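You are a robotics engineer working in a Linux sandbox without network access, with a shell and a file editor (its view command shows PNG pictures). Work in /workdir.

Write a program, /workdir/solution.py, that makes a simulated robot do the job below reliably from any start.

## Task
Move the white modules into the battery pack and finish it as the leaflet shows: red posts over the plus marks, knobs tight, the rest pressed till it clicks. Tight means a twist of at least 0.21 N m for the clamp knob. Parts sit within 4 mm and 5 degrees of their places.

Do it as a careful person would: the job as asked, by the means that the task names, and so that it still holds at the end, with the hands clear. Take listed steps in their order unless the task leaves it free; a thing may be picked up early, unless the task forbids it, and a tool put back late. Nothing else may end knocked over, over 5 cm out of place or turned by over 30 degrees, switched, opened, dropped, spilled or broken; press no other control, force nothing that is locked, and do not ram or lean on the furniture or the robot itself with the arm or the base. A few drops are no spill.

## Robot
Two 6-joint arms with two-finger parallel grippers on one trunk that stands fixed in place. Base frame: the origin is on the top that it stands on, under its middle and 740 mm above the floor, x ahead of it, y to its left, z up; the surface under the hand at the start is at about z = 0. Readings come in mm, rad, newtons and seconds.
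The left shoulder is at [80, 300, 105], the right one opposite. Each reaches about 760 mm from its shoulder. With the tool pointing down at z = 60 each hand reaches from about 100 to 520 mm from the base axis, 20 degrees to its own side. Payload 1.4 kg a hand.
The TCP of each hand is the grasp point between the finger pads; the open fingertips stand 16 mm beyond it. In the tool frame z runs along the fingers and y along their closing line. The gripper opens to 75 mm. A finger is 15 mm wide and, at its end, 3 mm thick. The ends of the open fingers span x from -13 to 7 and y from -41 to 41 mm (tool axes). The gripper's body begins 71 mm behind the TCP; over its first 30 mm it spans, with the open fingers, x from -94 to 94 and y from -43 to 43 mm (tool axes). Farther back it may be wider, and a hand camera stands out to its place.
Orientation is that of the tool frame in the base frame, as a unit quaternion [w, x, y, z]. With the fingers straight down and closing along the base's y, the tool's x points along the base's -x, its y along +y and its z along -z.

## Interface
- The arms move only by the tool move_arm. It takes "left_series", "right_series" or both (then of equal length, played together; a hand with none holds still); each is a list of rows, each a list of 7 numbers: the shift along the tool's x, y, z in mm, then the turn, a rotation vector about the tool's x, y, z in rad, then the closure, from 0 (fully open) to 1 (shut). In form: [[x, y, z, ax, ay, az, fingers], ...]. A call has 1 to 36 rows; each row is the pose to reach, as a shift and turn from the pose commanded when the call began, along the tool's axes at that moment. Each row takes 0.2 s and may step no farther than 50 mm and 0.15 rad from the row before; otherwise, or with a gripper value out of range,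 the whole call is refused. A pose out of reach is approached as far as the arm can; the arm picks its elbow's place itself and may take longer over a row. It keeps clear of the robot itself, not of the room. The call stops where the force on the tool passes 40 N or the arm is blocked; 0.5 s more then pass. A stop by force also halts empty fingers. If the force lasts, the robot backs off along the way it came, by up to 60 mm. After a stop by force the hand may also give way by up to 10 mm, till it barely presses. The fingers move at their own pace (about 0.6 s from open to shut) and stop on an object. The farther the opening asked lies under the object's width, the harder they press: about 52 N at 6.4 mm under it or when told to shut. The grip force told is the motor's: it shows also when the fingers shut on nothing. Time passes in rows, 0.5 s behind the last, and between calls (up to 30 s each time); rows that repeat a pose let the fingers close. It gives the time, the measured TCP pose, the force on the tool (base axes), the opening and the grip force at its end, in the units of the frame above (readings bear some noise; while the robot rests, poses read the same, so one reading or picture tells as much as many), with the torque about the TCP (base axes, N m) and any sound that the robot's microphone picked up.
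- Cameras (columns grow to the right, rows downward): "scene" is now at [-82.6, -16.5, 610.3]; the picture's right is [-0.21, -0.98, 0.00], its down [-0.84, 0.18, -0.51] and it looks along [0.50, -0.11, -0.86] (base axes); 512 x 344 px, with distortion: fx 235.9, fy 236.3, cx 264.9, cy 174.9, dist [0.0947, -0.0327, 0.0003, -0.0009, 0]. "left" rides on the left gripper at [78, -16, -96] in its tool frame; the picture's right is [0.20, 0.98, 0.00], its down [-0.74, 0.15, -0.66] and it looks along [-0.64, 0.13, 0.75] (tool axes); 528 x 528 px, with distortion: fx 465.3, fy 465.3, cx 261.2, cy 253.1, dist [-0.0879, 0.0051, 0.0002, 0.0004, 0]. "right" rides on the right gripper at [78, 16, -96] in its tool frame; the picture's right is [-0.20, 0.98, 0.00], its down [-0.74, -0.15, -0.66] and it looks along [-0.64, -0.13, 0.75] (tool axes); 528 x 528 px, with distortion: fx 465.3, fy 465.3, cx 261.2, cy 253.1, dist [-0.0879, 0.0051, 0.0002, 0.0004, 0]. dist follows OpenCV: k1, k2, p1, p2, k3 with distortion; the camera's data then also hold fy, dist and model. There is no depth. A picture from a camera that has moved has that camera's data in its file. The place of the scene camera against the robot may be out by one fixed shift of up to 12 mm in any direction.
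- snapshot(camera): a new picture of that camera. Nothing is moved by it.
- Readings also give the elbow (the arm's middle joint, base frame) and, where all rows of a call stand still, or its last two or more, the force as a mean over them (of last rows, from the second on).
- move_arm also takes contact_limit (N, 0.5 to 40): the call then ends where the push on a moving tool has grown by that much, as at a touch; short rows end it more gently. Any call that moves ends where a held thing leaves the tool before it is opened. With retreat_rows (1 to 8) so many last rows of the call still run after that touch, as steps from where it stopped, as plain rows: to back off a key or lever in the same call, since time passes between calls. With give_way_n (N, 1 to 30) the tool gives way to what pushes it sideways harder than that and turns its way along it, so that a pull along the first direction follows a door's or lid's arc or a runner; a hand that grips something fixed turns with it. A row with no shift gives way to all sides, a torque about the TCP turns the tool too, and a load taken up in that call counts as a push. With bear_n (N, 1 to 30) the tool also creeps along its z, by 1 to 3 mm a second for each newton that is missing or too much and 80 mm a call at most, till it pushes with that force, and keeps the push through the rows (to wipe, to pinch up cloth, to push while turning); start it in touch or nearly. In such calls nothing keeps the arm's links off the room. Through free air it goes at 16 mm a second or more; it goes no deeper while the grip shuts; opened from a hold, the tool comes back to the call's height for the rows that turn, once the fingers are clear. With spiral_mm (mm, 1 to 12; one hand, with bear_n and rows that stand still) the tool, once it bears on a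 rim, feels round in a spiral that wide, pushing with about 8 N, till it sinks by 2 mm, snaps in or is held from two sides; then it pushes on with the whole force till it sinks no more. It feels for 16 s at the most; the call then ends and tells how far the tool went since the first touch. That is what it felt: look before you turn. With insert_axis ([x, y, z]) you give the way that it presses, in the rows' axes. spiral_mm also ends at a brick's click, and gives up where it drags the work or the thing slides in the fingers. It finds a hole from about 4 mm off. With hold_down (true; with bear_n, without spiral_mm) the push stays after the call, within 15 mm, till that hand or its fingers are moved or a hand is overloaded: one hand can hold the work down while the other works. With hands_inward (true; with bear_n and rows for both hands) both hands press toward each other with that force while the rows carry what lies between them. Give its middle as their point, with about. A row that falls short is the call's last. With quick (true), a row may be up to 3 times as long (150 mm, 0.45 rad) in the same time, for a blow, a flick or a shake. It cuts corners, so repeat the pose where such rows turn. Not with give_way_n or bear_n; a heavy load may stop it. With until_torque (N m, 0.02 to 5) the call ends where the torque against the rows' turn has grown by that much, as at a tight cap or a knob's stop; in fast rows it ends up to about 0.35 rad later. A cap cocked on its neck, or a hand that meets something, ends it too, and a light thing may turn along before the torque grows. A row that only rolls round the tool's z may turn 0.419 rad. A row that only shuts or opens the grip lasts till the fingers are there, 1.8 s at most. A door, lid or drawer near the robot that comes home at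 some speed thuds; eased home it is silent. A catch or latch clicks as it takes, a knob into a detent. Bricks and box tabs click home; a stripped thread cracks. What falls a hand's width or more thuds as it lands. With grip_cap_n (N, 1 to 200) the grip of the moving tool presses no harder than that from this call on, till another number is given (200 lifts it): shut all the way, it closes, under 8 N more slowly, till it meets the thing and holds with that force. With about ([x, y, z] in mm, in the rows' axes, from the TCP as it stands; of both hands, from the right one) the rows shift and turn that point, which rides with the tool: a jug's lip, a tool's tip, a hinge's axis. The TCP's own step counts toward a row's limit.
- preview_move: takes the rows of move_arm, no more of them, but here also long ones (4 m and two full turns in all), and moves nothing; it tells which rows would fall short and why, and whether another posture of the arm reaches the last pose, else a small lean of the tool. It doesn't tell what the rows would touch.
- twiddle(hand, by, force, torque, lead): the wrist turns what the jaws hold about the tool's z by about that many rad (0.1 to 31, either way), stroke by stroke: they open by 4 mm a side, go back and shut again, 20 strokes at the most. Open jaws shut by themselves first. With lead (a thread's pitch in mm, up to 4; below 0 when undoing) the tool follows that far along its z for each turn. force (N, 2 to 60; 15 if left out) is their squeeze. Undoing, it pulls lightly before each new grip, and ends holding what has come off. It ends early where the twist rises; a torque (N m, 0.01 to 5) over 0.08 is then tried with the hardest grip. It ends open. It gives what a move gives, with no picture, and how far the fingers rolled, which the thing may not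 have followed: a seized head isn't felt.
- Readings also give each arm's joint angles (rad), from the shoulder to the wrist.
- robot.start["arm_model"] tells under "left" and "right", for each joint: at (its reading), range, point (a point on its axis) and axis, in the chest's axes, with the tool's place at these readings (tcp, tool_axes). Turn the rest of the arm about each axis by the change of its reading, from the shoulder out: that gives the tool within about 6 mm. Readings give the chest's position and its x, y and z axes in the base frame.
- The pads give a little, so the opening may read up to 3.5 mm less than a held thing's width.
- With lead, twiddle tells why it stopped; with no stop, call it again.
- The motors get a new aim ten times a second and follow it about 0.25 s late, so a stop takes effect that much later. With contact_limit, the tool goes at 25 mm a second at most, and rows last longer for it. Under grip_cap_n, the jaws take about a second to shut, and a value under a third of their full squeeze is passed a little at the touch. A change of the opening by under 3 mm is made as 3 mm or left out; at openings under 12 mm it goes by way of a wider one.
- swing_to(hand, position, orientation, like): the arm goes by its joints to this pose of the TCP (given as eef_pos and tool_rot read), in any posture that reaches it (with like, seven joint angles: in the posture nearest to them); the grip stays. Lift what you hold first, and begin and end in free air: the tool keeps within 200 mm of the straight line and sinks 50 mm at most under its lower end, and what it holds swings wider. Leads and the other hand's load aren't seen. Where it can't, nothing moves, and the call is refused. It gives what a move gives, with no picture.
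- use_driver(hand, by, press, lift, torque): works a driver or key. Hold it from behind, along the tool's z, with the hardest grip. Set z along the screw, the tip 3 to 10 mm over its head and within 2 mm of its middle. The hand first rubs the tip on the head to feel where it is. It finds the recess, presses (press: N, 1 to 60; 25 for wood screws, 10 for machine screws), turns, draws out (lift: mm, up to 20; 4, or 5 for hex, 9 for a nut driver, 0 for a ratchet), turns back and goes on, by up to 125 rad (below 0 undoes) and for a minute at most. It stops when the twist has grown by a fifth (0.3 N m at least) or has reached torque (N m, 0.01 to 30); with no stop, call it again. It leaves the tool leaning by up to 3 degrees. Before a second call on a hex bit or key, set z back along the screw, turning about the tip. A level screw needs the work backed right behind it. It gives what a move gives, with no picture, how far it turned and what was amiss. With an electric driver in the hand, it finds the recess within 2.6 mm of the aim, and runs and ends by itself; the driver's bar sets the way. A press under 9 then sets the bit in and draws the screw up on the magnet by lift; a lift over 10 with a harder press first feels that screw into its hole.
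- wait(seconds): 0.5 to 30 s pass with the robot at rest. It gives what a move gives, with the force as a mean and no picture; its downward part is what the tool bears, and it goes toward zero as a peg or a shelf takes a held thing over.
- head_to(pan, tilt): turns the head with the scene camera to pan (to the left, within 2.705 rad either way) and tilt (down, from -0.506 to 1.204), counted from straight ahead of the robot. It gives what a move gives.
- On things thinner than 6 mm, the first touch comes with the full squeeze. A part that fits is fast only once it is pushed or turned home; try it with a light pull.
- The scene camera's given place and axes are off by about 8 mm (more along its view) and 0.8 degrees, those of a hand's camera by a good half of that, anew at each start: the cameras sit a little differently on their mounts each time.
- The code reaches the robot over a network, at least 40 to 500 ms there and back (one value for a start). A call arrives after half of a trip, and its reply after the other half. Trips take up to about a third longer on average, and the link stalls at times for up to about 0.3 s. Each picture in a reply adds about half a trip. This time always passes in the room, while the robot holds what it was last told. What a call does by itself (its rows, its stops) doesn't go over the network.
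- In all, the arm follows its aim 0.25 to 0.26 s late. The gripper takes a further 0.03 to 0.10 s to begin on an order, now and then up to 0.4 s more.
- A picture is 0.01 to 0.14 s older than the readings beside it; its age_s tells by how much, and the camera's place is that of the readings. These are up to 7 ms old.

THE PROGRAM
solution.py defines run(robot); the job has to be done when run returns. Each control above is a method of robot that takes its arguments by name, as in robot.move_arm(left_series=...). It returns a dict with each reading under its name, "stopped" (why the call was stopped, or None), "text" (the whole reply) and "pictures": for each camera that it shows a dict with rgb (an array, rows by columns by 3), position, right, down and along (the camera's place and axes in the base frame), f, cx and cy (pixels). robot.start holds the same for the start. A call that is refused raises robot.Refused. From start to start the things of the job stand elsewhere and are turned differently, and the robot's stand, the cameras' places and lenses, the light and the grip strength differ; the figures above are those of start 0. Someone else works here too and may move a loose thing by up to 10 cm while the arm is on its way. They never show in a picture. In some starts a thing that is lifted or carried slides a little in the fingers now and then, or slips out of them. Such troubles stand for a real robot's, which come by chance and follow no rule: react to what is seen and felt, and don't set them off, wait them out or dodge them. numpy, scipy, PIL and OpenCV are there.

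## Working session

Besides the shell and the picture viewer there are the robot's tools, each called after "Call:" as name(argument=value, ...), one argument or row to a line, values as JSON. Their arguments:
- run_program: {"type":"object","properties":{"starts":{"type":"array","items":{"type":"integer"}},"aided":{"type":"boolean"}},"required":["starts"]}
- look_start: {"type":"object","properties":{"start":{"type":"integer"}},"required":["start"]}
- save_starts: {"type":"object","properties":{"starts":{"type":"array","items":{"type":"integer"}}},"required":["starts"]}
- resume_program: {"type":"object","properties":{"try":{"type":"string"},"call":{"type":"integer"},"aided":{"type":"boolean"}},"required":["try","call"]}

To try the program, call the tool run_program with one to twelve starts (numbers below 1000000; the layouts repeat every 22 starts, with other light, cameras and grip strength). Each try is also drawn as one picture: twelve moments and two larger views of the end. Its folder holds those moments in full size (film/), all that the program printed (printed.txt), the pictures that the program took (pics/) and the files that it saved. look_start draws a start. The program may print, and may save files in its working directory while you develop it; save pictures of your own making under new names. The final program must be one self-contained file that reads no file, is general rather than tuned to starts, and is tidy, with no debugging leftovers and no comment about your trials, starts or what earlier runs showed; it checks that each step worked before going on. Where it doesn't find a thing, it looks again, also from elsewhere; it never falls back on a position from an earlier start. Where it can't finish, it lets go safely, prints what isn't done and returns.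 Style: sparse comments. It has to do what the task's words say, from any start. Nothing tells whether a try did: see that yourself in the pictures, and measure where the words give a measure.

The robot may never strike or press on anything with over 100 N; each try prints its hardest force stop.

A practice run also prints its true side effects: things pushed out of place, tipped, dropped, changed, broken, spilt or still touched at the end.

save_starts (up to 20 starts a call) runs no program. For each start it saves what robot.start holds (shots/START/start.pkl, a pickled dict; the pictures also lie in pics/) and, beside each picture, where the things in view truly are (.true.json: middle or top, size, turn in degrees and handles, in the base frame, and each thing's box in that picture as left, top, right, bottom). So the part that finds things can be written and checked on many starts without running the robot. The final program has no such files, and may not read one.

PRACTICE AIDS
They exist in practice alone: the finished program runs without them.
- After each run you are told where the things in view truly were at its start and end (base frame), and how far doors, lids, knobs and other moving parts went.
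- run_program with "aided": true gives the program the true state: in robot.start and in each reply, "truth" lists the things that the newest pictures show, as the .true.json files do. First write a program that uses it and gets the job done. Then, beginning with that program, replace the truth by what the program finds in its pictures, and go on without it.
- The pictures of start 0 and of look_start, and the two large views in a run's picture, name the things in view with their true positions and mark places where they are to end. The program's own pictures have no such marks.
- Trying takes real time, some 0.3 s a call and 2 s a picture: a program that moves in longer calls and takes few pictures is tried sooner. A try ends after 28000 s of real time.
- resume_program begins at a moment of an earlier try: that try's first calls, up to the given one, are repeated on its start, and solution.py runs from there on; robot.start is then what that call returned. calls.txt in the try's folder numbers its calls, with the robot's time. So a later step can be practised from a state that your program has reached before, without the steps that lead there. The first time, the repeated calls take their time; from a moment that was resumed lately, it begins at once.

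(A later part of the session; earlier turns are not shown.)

Call:
run_program(
  starts=[141,146,147,150,151,152,153,154,155,156],
)

```text
start 141: the program ran to its end; ended at 1806 s after 813 calls; force stops 0; side effects: none; picture: runs/057_start141/film.png
truly, at the start (base frame, mm): pack chassis middle [339.0, 79.0, 42.0], turned -91.0 degrees; pack module middle [221.0, 360.0, 36.0], turned -87.0 degrees; pack module middle [207.0, 456.0, 36.0], turned -92.0 degrees; pack module middle [495.0, 361.0, 36.0], turned -99.0 degrees; pack module middle [368.0, 448.0, 36.0], turned -77.0 degrees; cooling spacer middle [467.0, -149.0, 47.0], turned -89.0 degrees; cooling spacer middle [468.0, -193.0, 47.0], turned -89.0 degrees; cooling spacer middle [469.0, -237.0, 47.0], turned -89.0 degrees; cooling spacer middle [469.0, -281.0, 47.0], turned -89.0 degrees; cooling spacer middle [470.0, -325.0, 47.0], turned -89.0 degrees; clamp frame middle [509.0, 109.0, 18.0], turned -90.0 degrees; clamp knob middle [250.0, -267.0, 15.0], turned 83.0 degrees; clamp knob middle [155.0, -13.0, 15.0], turned 39.0 degrees; busbar link middle [326.0, -282.0, 9.0], turned 44.0 degrees; busbar link middle [449.0, -405.0, 9.0], turned 27.0 degrees; busbar link middle [181.0, -190.0, 9.0], turned 20.0 degrees
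truly, at the end (base frame, mm): pack chassis middle [339.0, 79.0, 42.0], turned -91.0 degrees; pack module middle [361.0, -19.0, 46.0], turned 89.0 degrees; pack module middle [366.0, 177.0, 46.0], turned -91.0 degrees; pack module middle [362.0, 46.0, 46.0], turned -91.0 degrees; pack module middle [363.0, 112.0, 46.0], turned 89.0 degrees; cooling spacer middle [361.0, -53.0, 51.0], turned -91.0 degrees; cooling spacer middle [366.0, 210.0, 51.0], turned 88.0 degrees; cooling spacer middle [364.0, 80.0, 51.0], turned -91.0 degrees; cooling spacer middle [362.0, 14.0, 51.0], turned -91.0 degrees; cooling spacer middle [364.0, 145.0, 51.0], turned 88.0 degrees; clamp frame middle [362.0, 79.0, 72.0], turned -91.0 degrees; clamp knob middle [360.0, -81.0, 91.0], turned -170.0 degrees; clamp knob middle [366.0, 239.0, 91.0], turned 43.0 degrees; busbar link middle [320.0, 80.0, 80.0], turned 89.0 degrees; busbar link middle [405.0, 12.0, 80.0], turned 89.0 degrees; busbar link middle [408.0, 144.0, 80.0], turned 88.0 degrees
The pack is finished.
813 calls 1813s {'move_arm': 1441, 'head_to': 10, 'snapshot': 171, 'swing_to': 4}

start 146: the program ran to its end; ended at 2163 s after 831 calls; force stops 0; side effects: none; picture: runs/057_start146/film.png
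truly, at the start (base frame, mm): pack chassis middle [334.0, 279.0, 42.0], turned -88.0 degrees; pack module middle [154.0, 597.0, 36.0], turned -27.0 degrees; pack module middle [295.0, 586.0, 36.0], turned 81.0 degrees; pack module middle [429.0, 506.0, 36.0], turned -87.0 degrees; pack module middle [639.0, 540.0, 36.0], turned -1.0 degrees; cooling spacer middle [395.0, -2.0, 47.0], turned -90.0 degrees; cooling spacer middle [395.0, -46.0, 47.0], turned -90.0 degrees; cooling spacer middle [395.0, -90.0, 47.0], turned -90.0 degrees; cooling spacer middle [396.0, -134.0, 47.0], turned -90.0 degrees; cooling spacer middle [396.0, -178.0, 47.0], turned -90.0 degrees; clamp frame middle [498.0, 269.0, 18.0], turned -85.0 degrees; clamp knob middle [222.0, -172.0, 15.0], turned 58.0 degrees; clamp knob middle [383.0, -279.0, 15.0], turned 75.0 degrees; busbar link middle [290.0, -46.0, 9.0], turned -121.0 degrees; busbar link middle [72.0, 83.0, 9.0], turned -109.0 degrees; busbar link middle [162.0, -58.0, 9.0], turned 69.0 degrees
truly, at the end (base frame, mm): pack chassis middle [334.0, 279.0, 42.0], turned -88.0 degrees; pack module middle [354.0, 379.0, 46.0], turned -88.0 degrees; pack module middle [362.0, 181.0, 46.0], turned 92.0 degrees; pack module middle [359.0, 246.0, 46.0], turned -88.0 degrees; pack module middle [357.0, 312.0, 46.0], turned 92.0 degrees; cooling spacer middle [353.0, 411.0, 51.0], turned -88.0 degrees; cooling spacer middle [360.0, 213.0, 51.0], turned -89.0 degrees; cooling spacer middle [362.0, 148.0, 51.0], turned -89.0 degrees; cooling spacer middle [355.0, 345.0, 51.0], turned -89.0 degrees; cooling spacer middle [358.0, 279.0, 51.0], turned -88.0 degrees; clamp frame middle [359.0, 279.0, 72.0], turned -88.0 degrees; clamp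 knob middle [352.0, 440.0, 91.0], turned 115.0 degrees; clamp knob middle [364.0, 120.0, 91.0], turned -4.0 degrees; busbar link middle [399.0, 347.0, 80.0], turned -87.0 degrees; busbar link middle [404.0, 215.0, 80.0], turned -87.0 degrees; busbar link middle [315.0, 278.0, 80.0], turned 91.0 degrees
The pack is finished.
831 calls 2012s {'move_arm': 1573, 'head_to': 14, 'snapshot': 230, 'swing_to': 4}

start 147: the program ran to its end; ended at 2158 s after 878 calls; force stops 0; side effects: none; picture: runs/057_start147/film.png
truly, at the start (base frame, mm): pack chassis middle [295.0, 252.0, 42.0], turned -95.0 degrees; pack module middle [217.0, 576.0, 36.0], turned 92.0 degrees; pack module middle [330.0, 768.0, 36.0], turned 99.0 degrees; pack module middle [254.0, 490.0, 36.0], turned -104.0 degrees; pack module middle [370.0, 600.0, 36.0], turned 96.0 degrees; cooling spacer middle [438.0, -23.0, 47.0], turned -83.0 degrees; cooling spacer middle [443.0, -67.0, 47.0], turned -83.0 degrees; cooling spacer middle [448.0, -110.0, 47.0], turned -83.0 degrees; cooling spacer middle [453.0, -154.0, 47.0], turned -83.0 degrees; cooling spacer middle [459.0, -198.0, 47.0], turned -83.0 degrees; clamp frame middle [513.0, 251.0, 18.0], turned -91.0 degrees; clamp knob middle [418.0, -286.0, 15.0], turned -98.0 degrees; clamp knob middle [537.0, -83.0, 15.0], turned -69.0 degrees; busbar link middle [277.0, -116.0, 9.0], turned -91.0 degrees; busbar link middle [111.0, -127.0, 9.0], turned -152.0 degrees; busbar link middle [109.0, -33.0, 9.0], turned 95.0 degrees
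truly, at the end (base frame, mm): pack chassis middle [295.0, 252.0, 42.0], turned -95.0 degrees; pack module middle [310.0, 152.0, 46.0], turned 85.0 degrees; pack module middle [316.0, 217.0, 46.0], turned -95.0 degrees; pack module middle [329.0, 348.0, 46.0], turned -96.0 degrees; pack module middle [322.0, 283.0, 46.0], turned 84.0 degrees; cooling spacer middle [332.0, 381.0, 51.0], turned -96.0 degrees; cooling spacer middle [326.0, 315.0, 51.0], turned -96.0 degrees; cooling spacer middle [306.0, 119.0, 51.0], turned -96.0 degrees; cooling spacer middle [313.0, 184.0, 51.0], turned -96.0 degrees; cooling spacer middle [319.0, 250.0, 51.0], turned -96.0 degrees; clamp frame middle [320.0, 250.0, 72.0], turned -96.0 degrees; clamp knob middle [334.0, 409.0, 91.0], turned 67.0 degrees; clamp knob middle [304.0, 91.0, 91.0], turned -67.0 degrees; busbar link middle [355.0, 180.0, 80.0], turned -95.0 degrees; busbar link middle [368.0, 312.0, 80.0], turned 84.0 degrees; busbar link middle [276.0, 254.0, 80.0], turned 86.0 degrees
Mishap: stopped in row 6 (left hand): the held thing left the tool
Mishap: the clamp knob is not where it was
The pack is finished.
878 calls 2055s {'move_arm': 1654, 'head_to': 12, 'snapshot': 213, 'swing_to': 7}

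start 150: the program ran to its end; ended at 2090 s after 887 calls; force stops 0; side effects: none; picture: runs/057_start150/film.png
truly, at the start (base frame, mm): pack chassis middle [280.0, -127.0, 42.0], turned -91.0 degrees; pack module middle [249.0, 110.0, 36.0], turned -86.0 degrees; pack module middle [301.0, 200.0, 36.0], turned -87.0 degrees; pack module middle [460.0, 117.0, 36.0], turned -82.0 degrees; pack module middle [442.0, 203.0, 36.0], turned -98.0 degrees; cooling spacer middle [475.0, -364.0, 47.0], turned -91.0 degrees; cooling spacer middle [474.0, -408.0, 47.0], turned -91.0 degrees; cooling spacer middle [473.0, -452.0, 47.0], turned -91.0 degrees; cooling spacer middle [472.0, -496.0, 47.0], turned -91.0 degrees; cooling spacer middle [471.0, -540.0, 47.0], turned -91.0 degrees; clamp frame middle [500.0, -149.0, 18.0], turned -93.0 degrees; clamp knob middle [376.0, -580.0, 15.0], turned -176.0 degrees; clamp knob middle [247.0, -572.0, 15.0], turned -160.0 degrees; busbar link middle [226.0, -473.0, 9.0], turned 30.0 degrees; busbar link middle [316.0, -407.0, 9.0], turned 176.0 degrees; busbar link middle [454.0, -640.0, 9.0], turned 90.0 degrees
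truly, at the end (base frame, mm): pack chassis middle [280.0, -127.0, 42.0], turned -91.0 degrees; pack module middle [307.0, -29.0, 46.0], turned -91.0 degrees; pack module middle [302.0, -226.0, 46.0], turned 89.0 degrees; pack module middle [303.0, -160.0, 46.0], turned -91.0 degrees; pack module middle [305.0, -94.0, 46.0], turned 88.0 degrees; cooling spacer middle [301.0, -259.0, 51.0], turned -91.0 degrees; cooling spacer middle [302.0, -193.0, 51.0], turned -91.0 degrees; cooling spacer middle [306.0, -61.0, 51.0], turned -91.0 degrees; cooling spacer middle [303.0, -128.0, 51.0], turned -91.0 degrees; cooling spacer middle [308.0, 5.0, 51.0], turned -92.0 degrees; clamp frame middle [305.0, -127.0, 72.0], turned -92.0 degrees; clamp knob middle [308.0, 32.0, 91.0], turned 152.0 degrees; clamp knob middle [300.0, -288.0, 91.0], turned -169.0 degrees; busbar link middle [261.0, -127.0, 80.0], turned 88.0 degrees; busbar link middle [345.0, -195.0, 80.0], turned 89.0 degrees; busbar link middle [349.0, -63.0, 80.0], turned -92.0 degrees
Mishap: stopped in row 5 (left hand): the held thing left the tool
Mishap: the cooling spacer does not sit in its place
Mishap: the right arm is held up
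The pack is finished.
887 calls 2049s {'move_arm': 1649, 'head_to': 10, 'snapshot': 194, 'swing_to': 5}

start 151: the program ran to its end; ended at 2100 s after 896 calls; force stops 0; side effects: none; picture: runs/057_start151/film.png
truly, at the start (base frame, mm): pack chassis middle [227.0, 240.0, 42.0], turned -87.0 degrees; pack module middle [115.0, 504.0, 36.0], turned 86.0 degrees; pack module middle [58.0, 624.0, 36.0], turned 112.0 degrees; pack module middle [369.0, 480.0, 36.0], turned -102.0 degrees; cooling spacer middle [376.0, 18.0, 47.0], turned -95.0 degrees; cooling spacer middle [372.0, -25.0, 47.0], turned -95.0 degrees; cooling spacer middle [368.0, -69.0, 47.0], turned -95.0 degrees; cooling spacer middle [365.0, -113.0, 47.0], turned -95.0 degrees; cooling spacer middle [361.0, -157.0, 47.0], turned -95.0 degrees; clamp frame middle [388.0, 246.0, 18.0], turned -92.0 degrees; clamp knob middle [250.0, -171.0, 15.0], turned -180.0 degrees; clamp knob middle [-2.0, -99.0, 15.0], turned 113.0 degrees; busbar link middle [288.0, -287.0, 9.0], turned 46.0 degrees; busbar link middle [-9.0, 142.0, 9.0], turned 95.0 degrees; busbar link middle [212.0, -57.0, 9.0], turned -34.0 degrees; terminal cap middle [80.0, -89.0, 11.0], turned 77.0 degrees
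truly, at the end (base frame, mm): pack chassis middle [227.0, 240.0, 42.0], turned -87.0 degrees; pack module middle [250.0, 275.0, 46.0], turned 93.0 degrees; pack module middle [257.0, 143.0, 46.0], turned 93.0 degrees; pack module middle [247.0, 341.0, 46.0], turned -87.0 degrees; pack module middle [254.0, 209.0, 46.0], turned -87.0 degrees; cooling spacer middle [244.0, 373.0, 51.0], turned -87.0 degrees; cooling spacer middle [255.0, 177.0, 51.0], turned -87.0 degrees; cooling spacer middle [257.0, 109.0, 51.0], turned -88.0 degrees; cooling spacer middle [251.0, 241.0, 51.0], turned -88.0 degrees; cooling spacer middle [248.0, 308.0, 51.0], turned -87.0 degrees; clamp frame middle [252.0, 243.0, 72.0], turned 93.0 degrees; clamp knob middle [243.0, 401.0, 91.0], turned 57.0 degrees; clamp knob middle [260.0, 82.0, 91.0], turned 160.0 degrees; busbar link middle [291.0, 310.0, 80.0], turned 93.0 degrees; busbar link middle [208.0, 239.0, 80.0], turned 93.0 degrees; busbar link middle [298.0, 178.0, 80.0], turned -87.0 degrees
Mishap: the right arm falls short
The pack is finished.
896 calls 2067s {'move_arm': 1644, 'head_to': 10, 'snapshot': 204, 'swing_to': 6}

start 152: the program ran to its end; ended at 1709 s after 772 calls; force stops 0; side effects: none; picture: runs/057_start152/film.png
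truly, at the start (base frame, mm): pack chassis middle [333.0, 48.0, 42.0], turned -90.0 degrees; pack module middle [227.0, 301.0, 36.0], turned -66.0 degrees; pack module middle [355.0, 401.0, 36.0], turned 100.0 degrees; pack module middle [376.0, 300.0, 36.0], turned -119.0 degrees; pack module middle [526.0, 409.0, 36.0], turned 51.0 degrees; cooling spacer middle [460.0, -168.0, 47.0], turned -80.0 degrees; cooling spacer middle [467.0, -211.0, 47.0], turned -80.0 degrees; cooling spacer middle [475.0, -254.0, 47.0], turned -80.0 degrees; cooling spacer middle [482.0, -298.0, 47.0], turned -80.0 degrees; cooling spacer middle [489.0, -341.0, 47.0], turned -80.0 degrees; clamp frame middle [492.0, 66.0, 18.0], turned -91.0 degrees; clamp knob middle [189.0, -164.0, 15.0], turned -46.0 degrees; clamp knob middle [200.0, -378.0, 15.0], turned 80.0 degrees; busbar link middle [168.0, 107.0, 9.0], turned 36.0 degrees; busbar link middle [275.0, -289.0, 9.0], turned -87.0 degrees; busbar link middle [441.0, -458.0, 9.0], turned -85.0 degrees
truly, at the end (base frame, mm): pack chassis middle [333.0, 48.0, 42.0], turned -90.0 degrees; pack module middle [357.0, 15.0, 46.0], turned -90.0 degrees; pack module middle [357.0, 81.0, 46.0], turned 90.0 degrees; pack module middle [357.0, 147.0, 46.0], turned -90.0 degrees; pack module middle [357.0, -51.0, 46.0], turned 90.0 degrees; cooling spacer middle [357.0, 49.0, 51.0], turned -89.0 degrees; cooling spacer middle [357.0, 115.0, 51.0], turned -89.0 degrees; cooling spacer middle [357.0, -83.0, 51.0], turned -90.0 degrees; cooling spacer middle [357.0, -17.0, 51.0], turned -89.0 degrees; cooling spacer middle [357.0, 179.0, 51.0], turned -90.0 degrees; clamp frame middle [358.0, 48.0, 72.0], turned -90.0 degrees; clamp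 knob middle [357.0, -112.0, 91.0], turned -92.0 degrees; clamp knob middle [357.0, 208.0, 91.0], turned -59.0 degrees; busbar link middle [314.0, 48.0, 80.0], turned -90.0 degrees; busbar link middle [400.0, -18.0, 80.0], turned 90.0 degrees; busbar link middle [400.0, 114.0, 80.0], turned 89.0 degrees
The pack is finished.
772 calls 1762s {'move_arm': 1419, 'head_to': 10, 'snapshot': 160, 'swing_to': 4}

start 153: the program ran to its end; ended at 1790 s after 814 calls; force stops 0; side effects: none; picture: runs/057_start153/film.png
truly, at the start (base frame, mm): pack chassis middle [334.0, 259.0, 42.0], turned -93.0 degrees; pack module middle [242.0, 559.0, 36.0], turned 90.0 degrees; pack module middle [155.0, 407.0, 36.0], turned 44.0 degrees; pack module middle [144.0, 732.0, 36.0], turned 178.0 degrees; cooling spacer middle [534.0, -12.0, 47.0], turned -110.0 degrees; cooling spacer middle [519.0, -53.0, 47.0], turned -110.0 degrees; cooling spacer middle [504.0, -95.0, 47.0], turned -110.0 degrees; cooling spacer middle [489.0, -136.0, 47.0], turned -110.0 degrees; cooling spacer middle [474.0, -177.0, 47.0], turned -110.0 degrees; clamp frame middle [493.0, 251.0, 18.0], turned -92.0 degrees; clamp knob middle [192.0, 71.0, 15.0], turned 40.0 degrees; clamp knob middle [146.0, -167.0, 15.0], turned -21.0 degrees; busbar link middle [309.0, -146.0, 9.0], turned 165.0 degrees; busbar link middle [463.0, -282.0, 9.0], turned -165.0 degrees; busbar link middle [359.0, -55.0, 9.0], turned -92.0 degrees; terminal cap middle [366.0, -239.0, 11.0], turned 26.0 degrees
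truly, at the end (base frame, mm): pack chassis middle [333.0, 259.0, 42.0], turned -93.0 degrees; pack module middle [363.0, 357.0, 46.0], turned -93.0 degrees; pack module middle [353.0, 159.0, 46.0], turned 87.0 degrees; pack module middle [355.0, 224.0, 46.0], turned -93.0 degrees; pack module middle [359.0, 290.0, 46.0], turned 87.0 degrees; cooling spacer middle [350.0, 126.0, 51.0], turned -95.0 degrees; cooling spacer middle [364.0, 389.0, 51.0], turned -94.0 degrees; cooling spacer middle [354.0, 191.0, 51.0], turned -94.0 degrees; cooling spacer middle [360.0, 323.0, 51.0], turned 86.0 degrees; cooling spacer middle [357.0, 257.0, 51.0], turned -93.0 degrees; clamp frame middle [358.0, 257.0, 72.0], turned -93.0 degrees; clamp knob middle [366.0, 417.0, 91.0], turned -163.0 degrees; clamp knob middle [349.0, 98.0, 91.0], turned -147.0 degrees; busbar link middle [404.0, 321.0, 80.0], turned -93.0 degrees; busbar link middle [314.0, 260.0, 80.0], turned 87.0 degrees; busbar link middle [397.0, 189.0, 80.0], turned -93.0 degrees
Mishap: stopped in row 6 (left hand): the held thing left the tool
The pack is finished.
814 calls 1751s {'move_arm': 1398, 'head_to': 8, 'snapshot': 177, 'swing_to': 3}

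start 154: the program ran to its end; ended at 1577 s after 707 calls; force stops 0; side effects: none; picture: runs/057_start154/film.png
truly, at the start (base frame, mm): pack chassis middle [293.0, -150.0, 42.0], turned 95.0 degrees; pack module middle [167.0, 98.0, 36.0], turned -110.0 degrees; pack module middle [284.0, 208.0, 36.0], turned -100.0 degrees; pack module middle [427.0, 112.0, 36.0], turned -103.0 degrees; pack module middle [636.0, 200.0, 36.0], turned -49.0 degrees; cooling spacer middle [449.0, -369.0, 47.0], turned -94.0 degrees; cooling spacer middle [446.0, -413.0, 47.0], turned -94.0 degrees; cooling spacer middle [443.0, -457.0, 47.0], turned -94.0 degrees; cooling spacer middle [441.0, -501.0, 47.0], turned -94.0 degrees; cooling spacer middle [438.0, -545.0, 47.0], turned -94.0 degrees; clamp frame middle [477.0, -137.0, 18.0], turned -97.0 degrees; clamp knob middle [348.0, -430.0, 15.0], turned 135.0 degrees; clamp knob middle [306.0, -609.0, 15.0], turned 11.0 degrees; busbar link middle [395.0, -650.0, 9.0], turned -166.0 degrees; busbar link middle [250.0, -429.0, 9.0], turned -180.0 degrees; busbar link middle [604.0, -516.0, 9.0], turned 148.0 degrees
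truly, at the end (base frame, mm): pack chassis middle [293.0, -150.0, 42.0], turned 95.0 degrees; pack module middle [271.0, -185.0, 46.0], turned -85.0 degrees; pack module middle [266.0, -118.0, 46.0], turned 95.0 degrees; pack module middle [260.0, -53.0, 46.0], turned -85.0 degrees; pack module middle [276.0, -250.0, 46.0], turned 95.0 degrees; cooling spacer middle [280.0, -283.0, 51.0], turned -85.0 degrees; cooling spacer middle [274.0, -217.0, 51.0], turned -85.0 degrees; cooling spacer middle [264.0, -86.0, 51.0], turned -85.0 degrees; cooling spacer middle [269.0, -151.0, 51.0], turned -85.0 degrees; cooling spacer middle [258.0, -19.0, 51.0], turned -85.0 degrees; clamp frame middle [267.0, -152.0, 72.0], turned -85.0 degrees; clamp knob middle [256.0, 8.0, 91.0], turned 175.0 degrees; clamp knob middle [282.0, -311.0, 91.0], turned 38.0 degrees; busbar link middle [220.0, -89.0, 80.0], turned -85.0 degrees; busbar link middle [311.0, -148.0, 80.0], turned -86.0 degrees; busbar link middle [231.0, -221.0, 80.0], turned 95.0 degrees
The pack is finished.
707 calls 1628s {'move_arm': 1306, 'head_to': 10, 'snapshot': 152, 'swing_to': 3}

start 155: the program ran to its end; ended at 2247 s after 1016 calls; force stops 0; side effects: none; picture: runs/057_start155/film.png
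truly, at the start (base frame, mm): pack chassis middle [328.0, -159.0, 42.0], turned -91.0 degrees; pack module middle [308.0, 89.0, 36.0], turned -72.0 degrees; pack module middle [315.0, 202.0, 36.0], turned -103.0 degrees; pack module middle [157.0, 26.0, 36.0], turned 47.0 degrees; pack module middle [574.0, 156.0, 36.0], turned 141.0 degrees; cooling spacer middle [486.0, -397.0, 47.0], turned -90.0 degrees; cooling spacer middle [487.0, -441.0, 47.0], turned -90.0 degrees; cooling spacer middle [487.0, -485.0, 47.0], turned -90.0 degrees; cooling spacer middle [487.0, -529.0, 47.0], turned -90.0 degrees; cooling spacer middle [488.0, -573.0, 47.0], turned -90.0 degrees; clamp frame middle [496.0, -180.0, 18.0], turned -88.0 degrees; clamp knob middle [256.0, -517.0, 15.0], turned 104.0 degrees; clamp knob middle [304.0, -583.0, 15.0], turned 18.0 degrees; busbar link middle [73.0, -580.0, 9.0], turned 31.0 degrees; busbar link middle [278.0, -421.0, 9.0], turned 32.0 degrees; busbar link middle [380.0, -435.0, 9.0], turned -118.0 degrees
truly, at the end (base frame, mm): pack chassis middle [328.0, -158.0, 42.0], turned -91.0 degrees; pack module middle [353.0, -191.0, 46.0], turned -91.0 degrees; pack module middle [351.0, -258.0, 46.0], turned 89.0 degrees; pack module middle [353.0, -60.0, 46.0], turned -91.0 degrees; pack module middle [353.0, -126.0, 46.0], turned 89.0 degrees; cooling spacer middle [351.0, -291.0, 51.0], turned -91.0 degrees; cooling spacer middle [354.0, -93.0, 51.0], turned -92.0 degrees; cooling spacer middle [351.0, -226.0, 51.0], turned -91.0 degrees; cooling spacer middle [355.0, -27.0, 51.0], turned -90.0 degrees; cooling spacer middle [353.0, -158.0, 51.0], turned -91.0 degrees; clamp frame middle [353.0, -159.0, 72.0], turned -91.0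 degrees; clamp knob middle [349.0, -319.0, 91.0], turned 63.0 degrees; clamp knob middle [355.0, 1.0, 91.0], turned 129.0 degrees; busbar link middle [396.0, -94.0, 80.0], turned -91.0 degrees; busbar link middle [394.0, -226.0, 80.0], turned 88.0 degrees; busbar link middle [309.0, -158.0, 80.0], turned 90.0 degrees
Mishap: stopped in row 6 (right hand): the held thing left the tool
Mishap: stopped in row 6 (right hand): the held thing left the tool
Mishap: stopped in row 7 (right hand): the held thing left the tool
Mishap: the busbar link is the other way up
Mishap: the busbar link is not where it was
Mishap: the busbar link does not go in
Mishap: the busbar link is the other way up
The pack is finished.
1016 calls 2152s {'move_arm': 1693, 'head_to': 10, 'snapshot': 223, 'swing_to': 10}

start 156: the program ran to its end; ended at 2213 s after 890 calls; force stops 0; side effects: none; picture: runs/057_start156/film.png
truly, at the start (base frame, mm): pack chassis middle [334.0, 282.0, 42.0], turned -89.0 degrees; pack module middle [278.0, 510.0, 36.0], turned -89.0 degrees; pack module middle [308.0, 598.0, 36.0], turned -85.0 degrees; pack module middle [635.0, 540.0, 36.0], turned 100.0 degrees; cooling spacer middle [494.0, 23.0, 47.0], turned -94.0 degrees; cooling spacer middle [491.0, -21.0, 47.0], turned -94.0 degrees; cooling spacer middle [487.0, -65.0, 47.0], turned -94.0 degrees; cooling spacer middle [484.0, -109.0, 47.0], turned -94.0 degrees; cooling spacer middle [480.0, -153.0, 47.0], turned -94.0 degrees; clamp frame middle [512.0, 279.0, 18.0], turned -89.0 degrees; clamp knob middle [447.0, -234.0, 15.0], turned 158.0 degrees; clamp knob middle [57.0, 139.0, 15.0], turned -149.0 degrees; busbar link middle [124.0, -87.0, 9.0], turned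 0.0 degrees; busbar link middle [282.0, -166.0, 9.0], turned -161.0 degrees; busbar link middle [164.0, 129.0, 9.0], turned -147.0 degrees; terminal cap middle [420.0, -286.0, 11.0], turned -126.0 degrees
truly, at the end (base frame, mm): pack chassis middle [334.0, 282.0, 42.0], turned -89.0 degrees; pack module middle [359.0, 248.0, 46.0], turned -89.0 degrees; pack module middle [356.0, 380.0, 46.0], turned -89.0 degrees; pack module middle [358.0, 315.0, 46.0], turned 91.0 degrees; pack module middle [360.0, 183.0, 46.0], turned 91.0 degrees; cooling spacer middle [356.0, 413.0, 51.0], turned -90.0 degrees; cooling spacer middle [357.0, 346.0, 51.0], turned -89.0 degrees; cooling spacer middle [361.0, 150.0, 51.0], turned -90.0 degrees; cooling spacer middle [359.0, 215.0, 51.0], turned -90.0 degrees; cooling spacer middle [358.0, 281.0, 51.0], turned -90.0 degrees; clamp frame middle [359.0, 282.0, 72.0], turned -89.0 degrees; clamp knob middle [361.0, 122.0, 91.0], turned 70.0 degrees; clamp knob middle [355.0, 442.0, 91.0], turned 14.0 degrees; busbar link middle [315.0, 281.0, 80.0], turned -90.0 degrees; busbar link middle [171.0, -60.0, 44.0], turned 120.0 degrees; busbar link middle [402.0, 217.0, 80.0], turned 92.0 degrees
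Mishap: the module is not where it was
Mishap: stopped in row 7 (left hand): the held thing left the tool
Mishap: stopped in row 7 (left hand): the held thing left the tool
Mishap: stopped in row 6 (right hand): the held thing left the tool
Mishap: the busbar link is the other way up
Mishap: the busbar link is the other way up
Mishap: the busbar link is the other way up
Mishap: the busbar link is the other way up
Mishap: the busbar link is the other way up
Mishap: the busbar link is the other way up
Mishap: the busbar link is the other way up
Mishap: the busbar link is the other way up
Mishap: the busbar link is the other way up
Mishap: the busbar link is the other way up
Mishap: the busbar link is the other way up
Mishap: the busbar link is the other way up
Mishap: the busbar link is the other way up
Mishap: the busbar link is the other way up
Mishap: the busbar link is the other way up
Mishap: the busbar link is the other way up
Mishap: the busbar link is the other way up
Mishap: the busbar link is the other way up
Mishap: the busbar link is the other way up
Mishap: the busbar link is the other way up
Mishap: the busbar link is the other way up
Mishap: the busbar link is the other way up
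Mishap: the busbar link is the other way up
Mishap: the busbar link is the other way up
Mishap: the busbar link is the other way up
Mishap: the busbar link is the other way up
Mishap: the busbar link is the other way up
Mishap: the busbar link is the other way up
Mishap: the busbar link is the other way up
Mishap: the busbar link is the other way up
Not done: busbar link, red cap, black cap, cell monitor, service plug
890 calls 1936s {'move_arm': 1542, 'head_to': 10, 'snapshot': 183, 'swing_to': 6}
```

```bash
cd /workdir; grep -n "" runs/057_start156/dbg.txt | sed -n '/held thing left/,$p' | grep -vE "stroke|twist" | tail -n 190 | head -130 | cut -c1-170
```

```text
302:717 pick busbar link right lean 0 gap 40 [ 281.3 -166.6    0.2] 
303:724 at grasp [1.1 0.3 -0.8 | 0.0 -0.0 -0.1] gap 19.0 19.8
304:726 ---
305:726 put busbar link None lean 0 [140.    0.    0.1]
306:727 STOPPED stopped in row 6 (right hand): the held thing left the tool
307:728 TROUBLE stopped in row 6 (right hand): the held thing left the tool
308:729 ---
309:731 search ['busbar link'] [ 280. -170.    0.]
310:731 costs [13.6]
311:732 pick busbar link left lean 42 gap 38 [253.5 -70.1  10.4] MAKESHIFT [0. 2. 9.] 0
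312:742 at grasp [0.7 0.5 -0.2 | 0.0 0.1 0.1] gap 17.0 18
313:744 ---
314:744 put busbar link None lean 48 [165.5 -52.2  44. ]
315:751 helper 0.62 [0.9 1.1 -1.0 | 0.3 -0.6 0.1]
316:752 over [-4.4 2.3 2.3 | -0.1 -0.8 0.2] down [0.2 -0.6 1.5 | -0.2 -0.1 -0.2] []
317:757 ---
318:757 costs [5.5]
319:759 pick busbar link right lean 50 gap 40 [164.8 -54.2  44. ] 
320:761 holes facing 0.55 light -0.92 -0.19 sat 0.24 0.84 votes -0.55
321:761 holes facing 0.55 light -0.99 -0.34 sat 0.21 0.73 votes -1.09
322:761 TROUBLE the busbar link is the other way up
323:762 ---
324:762 costs [5.6]
325:763 pick busbar link left lean 50 gap 40 [172.2 -67.8  43.7] 
326:765 holes facing 0.94 light -1.43 -0.25 sat 0.87 0.91 votes 0.15
327:767 holes facing 0.96 light -1.93 -0.40 sat 0.82 0.86 votes -0.81
328:767 holes facing 0.96 light -1.01 -0.58 sat 1.12 0.85 votes -1.77
329:767 TROUBLE the busbar link is the other way up
330:768 ---
331:768 costs [5.5]
332:769 pick busbar link right lean 50 gap 40 [163.9 -52.4  43.3] 
333:771 holes facing 0.53 light -0.95 -0.21 sat 0.25 0.84 votes 1.24
334:771 holes facing 0.53 light -1.01 -0.37 sat 0.21 0.73 votes 0.71
335:773 holes facing 0.48 light -1.05 -0.32 sat 0.27 0.82 votes 0.23
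336:773 holes facing 0.48 light -1.10 -0.47 sat 0.23 0.71 votes -0.25
337:773 TROUBLE the busbar link is the other way up
338:774 ---
339:774 costs [5.6]
340:775 pick busbar link left lean 50 gap 40 [172.6 -67.8  43.3] 
341:777 holes facing 0.94 light -1.22 -0.18 sat 0.86 0.89 votes -0.69
342:777 TROUBLE the busbar link is the other way up
343:778 ---
344:778 costs [5.4]
345:779 pick busbar link right lean 50 gap 40 [164.  -52.8  43.3] 
346:781 holes facing 0.53 light -0.96 -0.21 sat 0.25 0.83 votes 0.16
347:781 holes facing 0.53 light -1.01 -0.36 sat 0.20 0.73 votes -0.37
348:781 TROUBLE the busbar link is the other way up
349:782 ---
350:782 costs [5.6]
351:783 pick busbar link left lean 50 gap 40 [172.  -67.6  43.3] 
352:785 holes facing 0.94 light -1.23 -0.22 sat 0.87 0.90 votes -0.57
353:785 TROUBLE the busbar link is the other way up
354:786 ---
355:786 costs [5.4]
356:787 pick busbar link right lean 50 gap 40 [164.  -52.4  43.3] 
357:789 holes facing 0.53 light -0.90 -0.17 sat 0.23 0.84 votes 1.10
358:789 holes facing 0.53 light -0.98 -0.32 sat 0.21 0.74 votes 0.57
359:791 holes facing 0.47 light -0.98 -0.25 sat 0.25 0.82 votes 0.10
360:791 holes facing 0.47 light -1.03 -0.40 sat 0.23 0.70 votes -0.37
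361:791 TROUBLE the busbar link is the other way up
362:792 ---
363:792 costs [5.6]
364:793 pick busbar link left lean 50 gap 40 [173.7 -68.2  43.3] 
365:795 holes facing 0.94 light -1.26 -0.14 sat 0.88 0.90 votes -0.57
366:795 TROUBLE the busbar link is the other way up
367:796 ---
368:796 costs [5.4]
369:797 pick busbar link right lean 50 gap 40 [164.3 -53.1  43.3] 
370:799 holes facing 0.53 light -1.04 -0.30 sat 0.25 0.84 votes 0.03
371:799 holes facing 0.53 light -1.10 -0.46 sat 0.20 0.72 votes -0.50
372:799 TROUBLE the busbar link is the other way up
373:800 ---
374:800 costs [5.6]
375:801 pick busbar link left lean 50 gap 40 [172.5 -67.2  43.3] 
376:803 holes facing 0.94 light -1.32 -0.26 sat 0.82 0.91 votes -0.44
377:803 TROUBLE the busbar link is the other way up
378:804 ---
379:804 costs [5.4]
380:805 pick busbar link right lean 50 gap 40 [164.3 -52.2  43.3] 
381:807 holes facing 0.53 light -0.98 -0.24 sat 0.24 0.83 votes -0.10
382:807 holes facing 0.53 light -1.05 -0.39 sat 0.22 0.73 votes -0.63
383:807 TROUBLE the busbar link is the other way up
384:808 ---
385:808 costs [5.6]
386:809 pick busbar link left lean 50 gap 40 [172.7 -67.4  43.3] 
387:811 holes facing 0.94 light -1.37 -0.22 sat 0.80 0.90 votes -0.31
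388:811 TROUBLE the busbar link is the other way up
389:812 ---
390:812 costs [5.4]
391:813 pick busbar link right lean 50 gap 40 [164.1 -52.6  43.3] 
392:815 holes facing 0.53 light -1.06 -0.31 sat 0.26 0.84 votes -0.22
393:815 holes facing 0.53 light -1.14 -0.47 sat 0.22 0.74 votes -0.75
394:815 TROUBLE the busbar link is the other way up
395:816 ---
396:816 costs [5.6]
397:817 pick busbar link left lean 50 gap 40 [172.5 -67.2  43.4] 
398:819 holes facing 0.94 light -1.32 -0.23 sat 0.83 0.90 votes -0.19
399:819 TROUBLE the busbar link is the other way up
400:820 ---
401:820 costs [5.4]
402:821 pick busbar link right lean 50 gap 40 [163.4 -52.4  43.3] 
403:823 holes facing 0.53 light -0.92 -0.19 sat 0.25 0.83 votes -0.35
404:823 holes facing 0.53 light -0.99 -0.34 sat 0.21 0.73 votes -0.88
405:823 TROUBLE the busbar link is the other way up
406:824 ---
407:824 costs [5.6]
408:825 pick busbar link left lean 50 gap 40 [172.6 -67.2  43.3] 
409:827 holes facing 0.94 light -1.19 -0.25 sat 0.88 0.90 votes -0.06
410:827 TROUBLE the busbar link is the other way up
411:828 ---
412:828 costs [5.4]
413:829 pick busbar link right lean 50 gap 40 [164.2 -52.3  43.3] 
414:831 holes facing 0.53 light -0.95 -0.22 sat 0.24 0.84 votes -0.47
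415:831 holes facing 0.53 light -1.00 -0.38 sat 0.22 0.71 votes -1.00
416:831 TROUBLE the busbar link is the other way up
417:832 ---
418:832 costs [5.6]
419:833 pick busbar link left lean 50 gap 40 [172.6 -67.5  43.4] 
420:835 holes facing 0.94 light -1.20 -0.14 sat 0.83 0.89 votes 0.06
421:837 holes facing 0.96 light -1.89 -0.42 sat 0.79 0.85 votes -0.90
422:837 holes facing 0.96 light -1.04 -0.53 sat 1.13 0.85 votes -1.86
423:837 TROUBLE the busbar link is the other way up
424:838 ---
425:838 costs [5.4]
426:839 pick busbar link right lean 50 gap 40 [164.3 -53.1  43.2] 
427:841 holes facing 0.53 light -1.00 -0.26 sat 0.24 0.84 votes 1.33
428:841 holes facing 0.53 light -1.06 -0.42 sat 0.22 0.74 votes 0.80
429:843 holes facing 0.47 light -1.08 -0.38 sat 0.27 0.82 votes 0.33
430:843 holes facing 0.47 light -1.13 -0.52 sat 0.23 0.69 votes -0.14
431:843 TROUBLE the busbar link is the other way up
```

```bash
cd /workdir; sed -n '/TROUBLE/,$p' runs/057_start155/dbg.txt | sed -n '/pick busbar/,$p' | grep -vE "stroke|twist|press " | head -120 | cut -c1-170
```

```text
568 pick busbar link right lean 10 gap 40 [  84.1 -583.4    0. ] 
576 at grasp [0.1 0.2 -0.5 | -0.3 -0.3 -0.0] gap 19.2 19.8
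578 ---
578 put busbar link [  0.  -43.   70.5] lean 10 [ 317.3 -160.1   70.3]
579 STOPPED stopped in row 6 (right hand): the held thing left the tool
580 TROUBLE stopped in row 6 (right hand): the held thing left the tool
581 ---
583 search ['busbar link'] [  80. -570.    0.]
583 costs [0.6, 0.6, 16.6]
583 pick busbar link right lean 7 gap 40 [  96.9 -601.5   18. ] MAKESHIFT [0. 0. 5.] 0
585 holes facing -0.93 light -1.12 0.10 sat 1.32 1.01 votes 0.93
585 holes facing -0.93 light -0.98 0.20 sat 0.97 0.92 votes 1.86
587 holes facing -0.90 light -1.40 -0.33 sat 1.24 1.01 votes 2.76
587 holes facing -0.90 light -1.07 0.08 sat 1.00 0.92 votes 3.66
591 at grasp [0.7 0.0 0.2 | 0.1 0.1 -0.3] gap 19.0 19.8
593 holes facing -0.87 light -1.46 -0.60 sat 1.25 0.89 votes 4.54
593 holes facing -0.87 light -0.96 0.13 sat 1.20 0.93 votes 5.41
593 ---
593 put busbar link None lean 7 [170.  130.   18.1]
596 holes facing -0.88 light -1.53 -0.48 sat 1.19 0.66 votes 6.29
596 holes facing -0.88 light -0.86 0.09 sat 0.82 0.70 votes 7.17
598 holes facing -0.88 light -1.51 -0.47 sat 1.20 0.65 votes 8.05
598 holes facing -0.88 light -0.81 0.15 sat 0.77 0.69 votes 8.93
599 over [0.1 -0.2 -6.2 | 0.1 -0.2 -0.1] down [-1.1 0.3 -0.4 | -0.2 0.7 -0.0] []
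602 ---
602 costs [0.6, 0.6, 10.5]
602 pick busbar link right lean 35 gap 40 [168.9 129.7  18.1] MAKESHIFT [0. 0. 5.] 0
604 holes facing -0.98 light -0.47 0.08 sat 0.33 0.73 votes 9.91
604 holes facing -0.98 light -0.68 0.13 sat 0.99 0.89 votes 10.90
606 holes facing -0.99 light -0.53 -0.29 sat 0.29 0.49 votes 11.89
606 holes facing -0.99 light -0.54 0.14 sat 0.71 0.85 votes 12.88
610 at grasp [-0.4 -1.2 0.0 | 0.2 0.1 0.1] gap 19.4 19.8
612 holes facing -0.99 light -1.13 -0.58 sat 0.51 0.35 votes 13.87
612 holes facing -0.99 light -0.35 0.26 sat 0.60 0.84 votes 14.86
612 ---
612 put busbar link None lean 54 [165.5  52.2  44. ]
615 holes facing -0.99 light -1.98 -1.76 sat 0.78 0.50 votes 15.86
615 holes facing -0.99 light -1.33 -0.14 sat 1.08 0.87 votes 16.85
620 holes facing -0.99 light -1.93 -1.59 sat 0.78 0.59 votes 17.84
620 holes facing -0.99 light -1.27 -0.21 sat 1.02 0.83 votes 18.83
621 helper 0.74 [0.4 -0.5 0.5 | -0.9 -1.0 -0.1]
622 over [-6.9 -0.1 1.0 | 0.2 1.2 0.3] down [0.5 0.1 -0.3 | -0.1 -0.2 -0.4] []
627 ---
627 costs [0.6, 0.6, 2.4]
629 pick busbar link left lean 50 gap 40 [165.5  52.4  44. ] 
633 holes facing 0.47 light -1.03 -0.36 sat 0.31 0.74 votes 18.36
633 holes facing 0.47 light -0.97 -0.43 sat 0.28 0.53 votes 17.89
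636 at grasp [-0.5 -0.1 -1.0 | 0.0 0.1 0.4] gap 19.0 19.8
638 ---
638 put busbar link [-66.   43.   70.5] lean 40 [404.  -95.3  70.4]
641 load 0.37 [-0.1 0.0 0.3 | -0.0 -0.1 0.0]
643 load 0.34 [-0.2 -0.0 0.1 | 0.1 -0.1 0.1]
645 over [-0.1 -0.1 12.9 | -0.2 0.2 -0.0] down [-0.1 0.7 2.6 | 0.3 -0.1 0.0] []
650 KEYS {'heard': 'snap'}
654 ---
654 costs [0.6, 0.6]
655 pick busbar link right lean 10 gap 40 [ 387.2 -437.3    0. ] 
663 at grasp [-0.4 0.4 -0.3 | -0.2 0.1 -0.0] gap 19.2 19.8
665 ---
665 put busbar link [  0.  -43.   70.5] lean 10 [ 317.3 -159.4   70.3]
672 over [0.1 -0.2 14.3 | 0.0 -0.0 0.0] down [-0.2 -0.4 2.4 | -0.2 -0.1 -0.1] []
676 KEYS {'heard': 'snap'}
680 ---
680 costs [1.0]
680 pick busbar link right lean 20 gap 40 [ 285.9 -422.9   -0. ] 
689 at grasp [-1.0 -0.0 1.3 | 0.1 -0.2 0.0] gap 19.4 19.8
691 ---
691 put busbar link [66.  43.  70.5] lean 20 [ 402.3 -227.9   70.6]
692 STOPPED stopped in row 7 (right hand): the held thing left the tool
693 TROUBLE stopped in row 7 (right hand): the held thing left the tool
694 ---
696 search ['busbar link'] [ 280. -420.    0.]
696 costs [13.8]
696 pick busbar link right lean 35 gap 40 [ 282.4 -414.4   18.5] MAKESHIFT [0. 0. 5.] 0
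698 sees True 0.37 [-0.1 -0.2 0.3 | -0.3 -0.9 -0.0]
698 holes facing -0.98 light 0.11 0.06 sat 0.72 0.76 votes -0.98
698 holes facing -0.98 light 0.27 0.26 sat 0.82 0.83 votes -1.95
698 TROUBLE the busbar link is the other way up
699 ---
699 costs [0.8]
699 pick busbar link right lean 13 gap 40 [ 283.8 -414.3    0.7] 
701 sees True 0.28 [-0.4 -1.0 0.7 | -1.1 0.8 0.3]
701 holes facing 0.96 light -0.03 -0.03 sat 0.94 0.89 votes 2.91
701 holes facing 0.96 light 0.18 0.17 sat 0.79 0.80 votes 3.87
703 DISPROVED busbar link [ 283.4 -415.3    1.4]
703 sees False False [0.0 0.0 0.0 | 0.0 0.0 0.0]
703 TROUBLE the busbar link is not where it was
704 ---
704 costs [11.8]
704 pick busbar link right lean 35 gap 38 [ 275.1 -408.     9.8] MAKESHIFT [0. 2. 9.] 0
712 at grasp [-0.7 -0.2 0.5 | -0.0 0.0 0.0] gap 17.2 18
714 ---
714 put busbar link None lean 53 [179. 130.  44.]
719 load 0.39 [-0.1 -0.0 0.1 | 0.1 -0.5 -0.0]
720 over [-5.0 0.3 -0.0 | -0.0 -0.1 -0.3] down [0.9 -0.3 -0.6 | -0.0 0.4 -0.2] []
723 ---
723 costs [2.8]
723 pick busbar link right lean 50 gap 40 [179.6 130.3  44. ] 
725 stand [229.8 325.5  -0. ] [[70, 60, 66, 57, 69, 40, 69], [63, 59, 64, 51, 66, 40, 66]] 0.17 
727 stand [229.6 325.4  -0. ] [[65, 42, 56, 35, -4, 29, -4], [65, 42, 56, 35, -4, 29, -4]] 0.17 
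727 sees True 0.37 [0.0 -0.0 -0.0 | -0.0 0.0 -0.0]
731 at grasp [0.6 -0.5 -1.0 | -0.0 0.1 -0.0] gap 19.0 19.8
733 ---
733 put busbar link [66.  43.  70.5] lean 40 [ 402.1 -227.8   70.5]
739 over [-0.3 -0.1 15.2 | 0.2 0.2 -0.1] down [0.5 -0.1 12.0 | -0.5 -0.6 -0.1] []
744 helper 0.45 [-0.2 -0.0 -0.1 | -0.1 0.1 0.1]
745 over [-0.5 0.1 14.0 | 0.5 0.6 0.0] down [-0.3 -1.1 12.2 | -1.2 -0.6 -0.3] []
748 helper 0.48 [0.0 0.0 0.0 | 0.0 0.0 0.0]
749 over [-0.6 -0.3 15.0 | 0.3 0.5 -0.1] down [-0.3 -1.4 12.1 | -0.4 -1.0 -0.7] []
752 helper 0.44 [0.0 0.0 0.0 | -0.0 0.0 0.0]
755 over [2.2 -0.2 14.8 | 0.1 0.0 0.2] down [2.5 -0.5 11.9 | -0.2 -0.9 -0.7] []
758 helper 0.45 [-0.3 -0.0 -0.1 | -0.0 0.1 0.1]
760 over [-1.5 0.6 15.2 | -0.1 -0.0 0.1] down [-1.7 0.4 12.1 | -0.2 -1.1 -0.5] []
763 helper 0.46 [0.1 0.1 0.0 | 0.0 -0.0 -0.0]
764 over [-0.7 0.1 14.3 | 0.3 0.5 0.1] down [0.6 -0.3 12.0 | -0.5 -1.2 -0.4] []
767 helper 0.50 [0.2 -0.0 0.1 | 0.0 -0.1 -0.0]
769 over [-0.3 2.4 13.8 | -0.0 0.2 0.0] down [2.1 2.0 11.9 | -0.6 -0.7 -0.1] []
772 helper 0.48 [0.2 0.0 0.0 | 0.0 -0.0 -0.0]
776 over [-0.2 -1.6 14.1 | 0.1 0.1 0.1] down [1.8 -3.3 12.1 | -0.4 -0.9 -0.5] []
779 helper 0.49 [-0.0 0.1 -0.0 | -0.1 -0.0 -0.1]
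```

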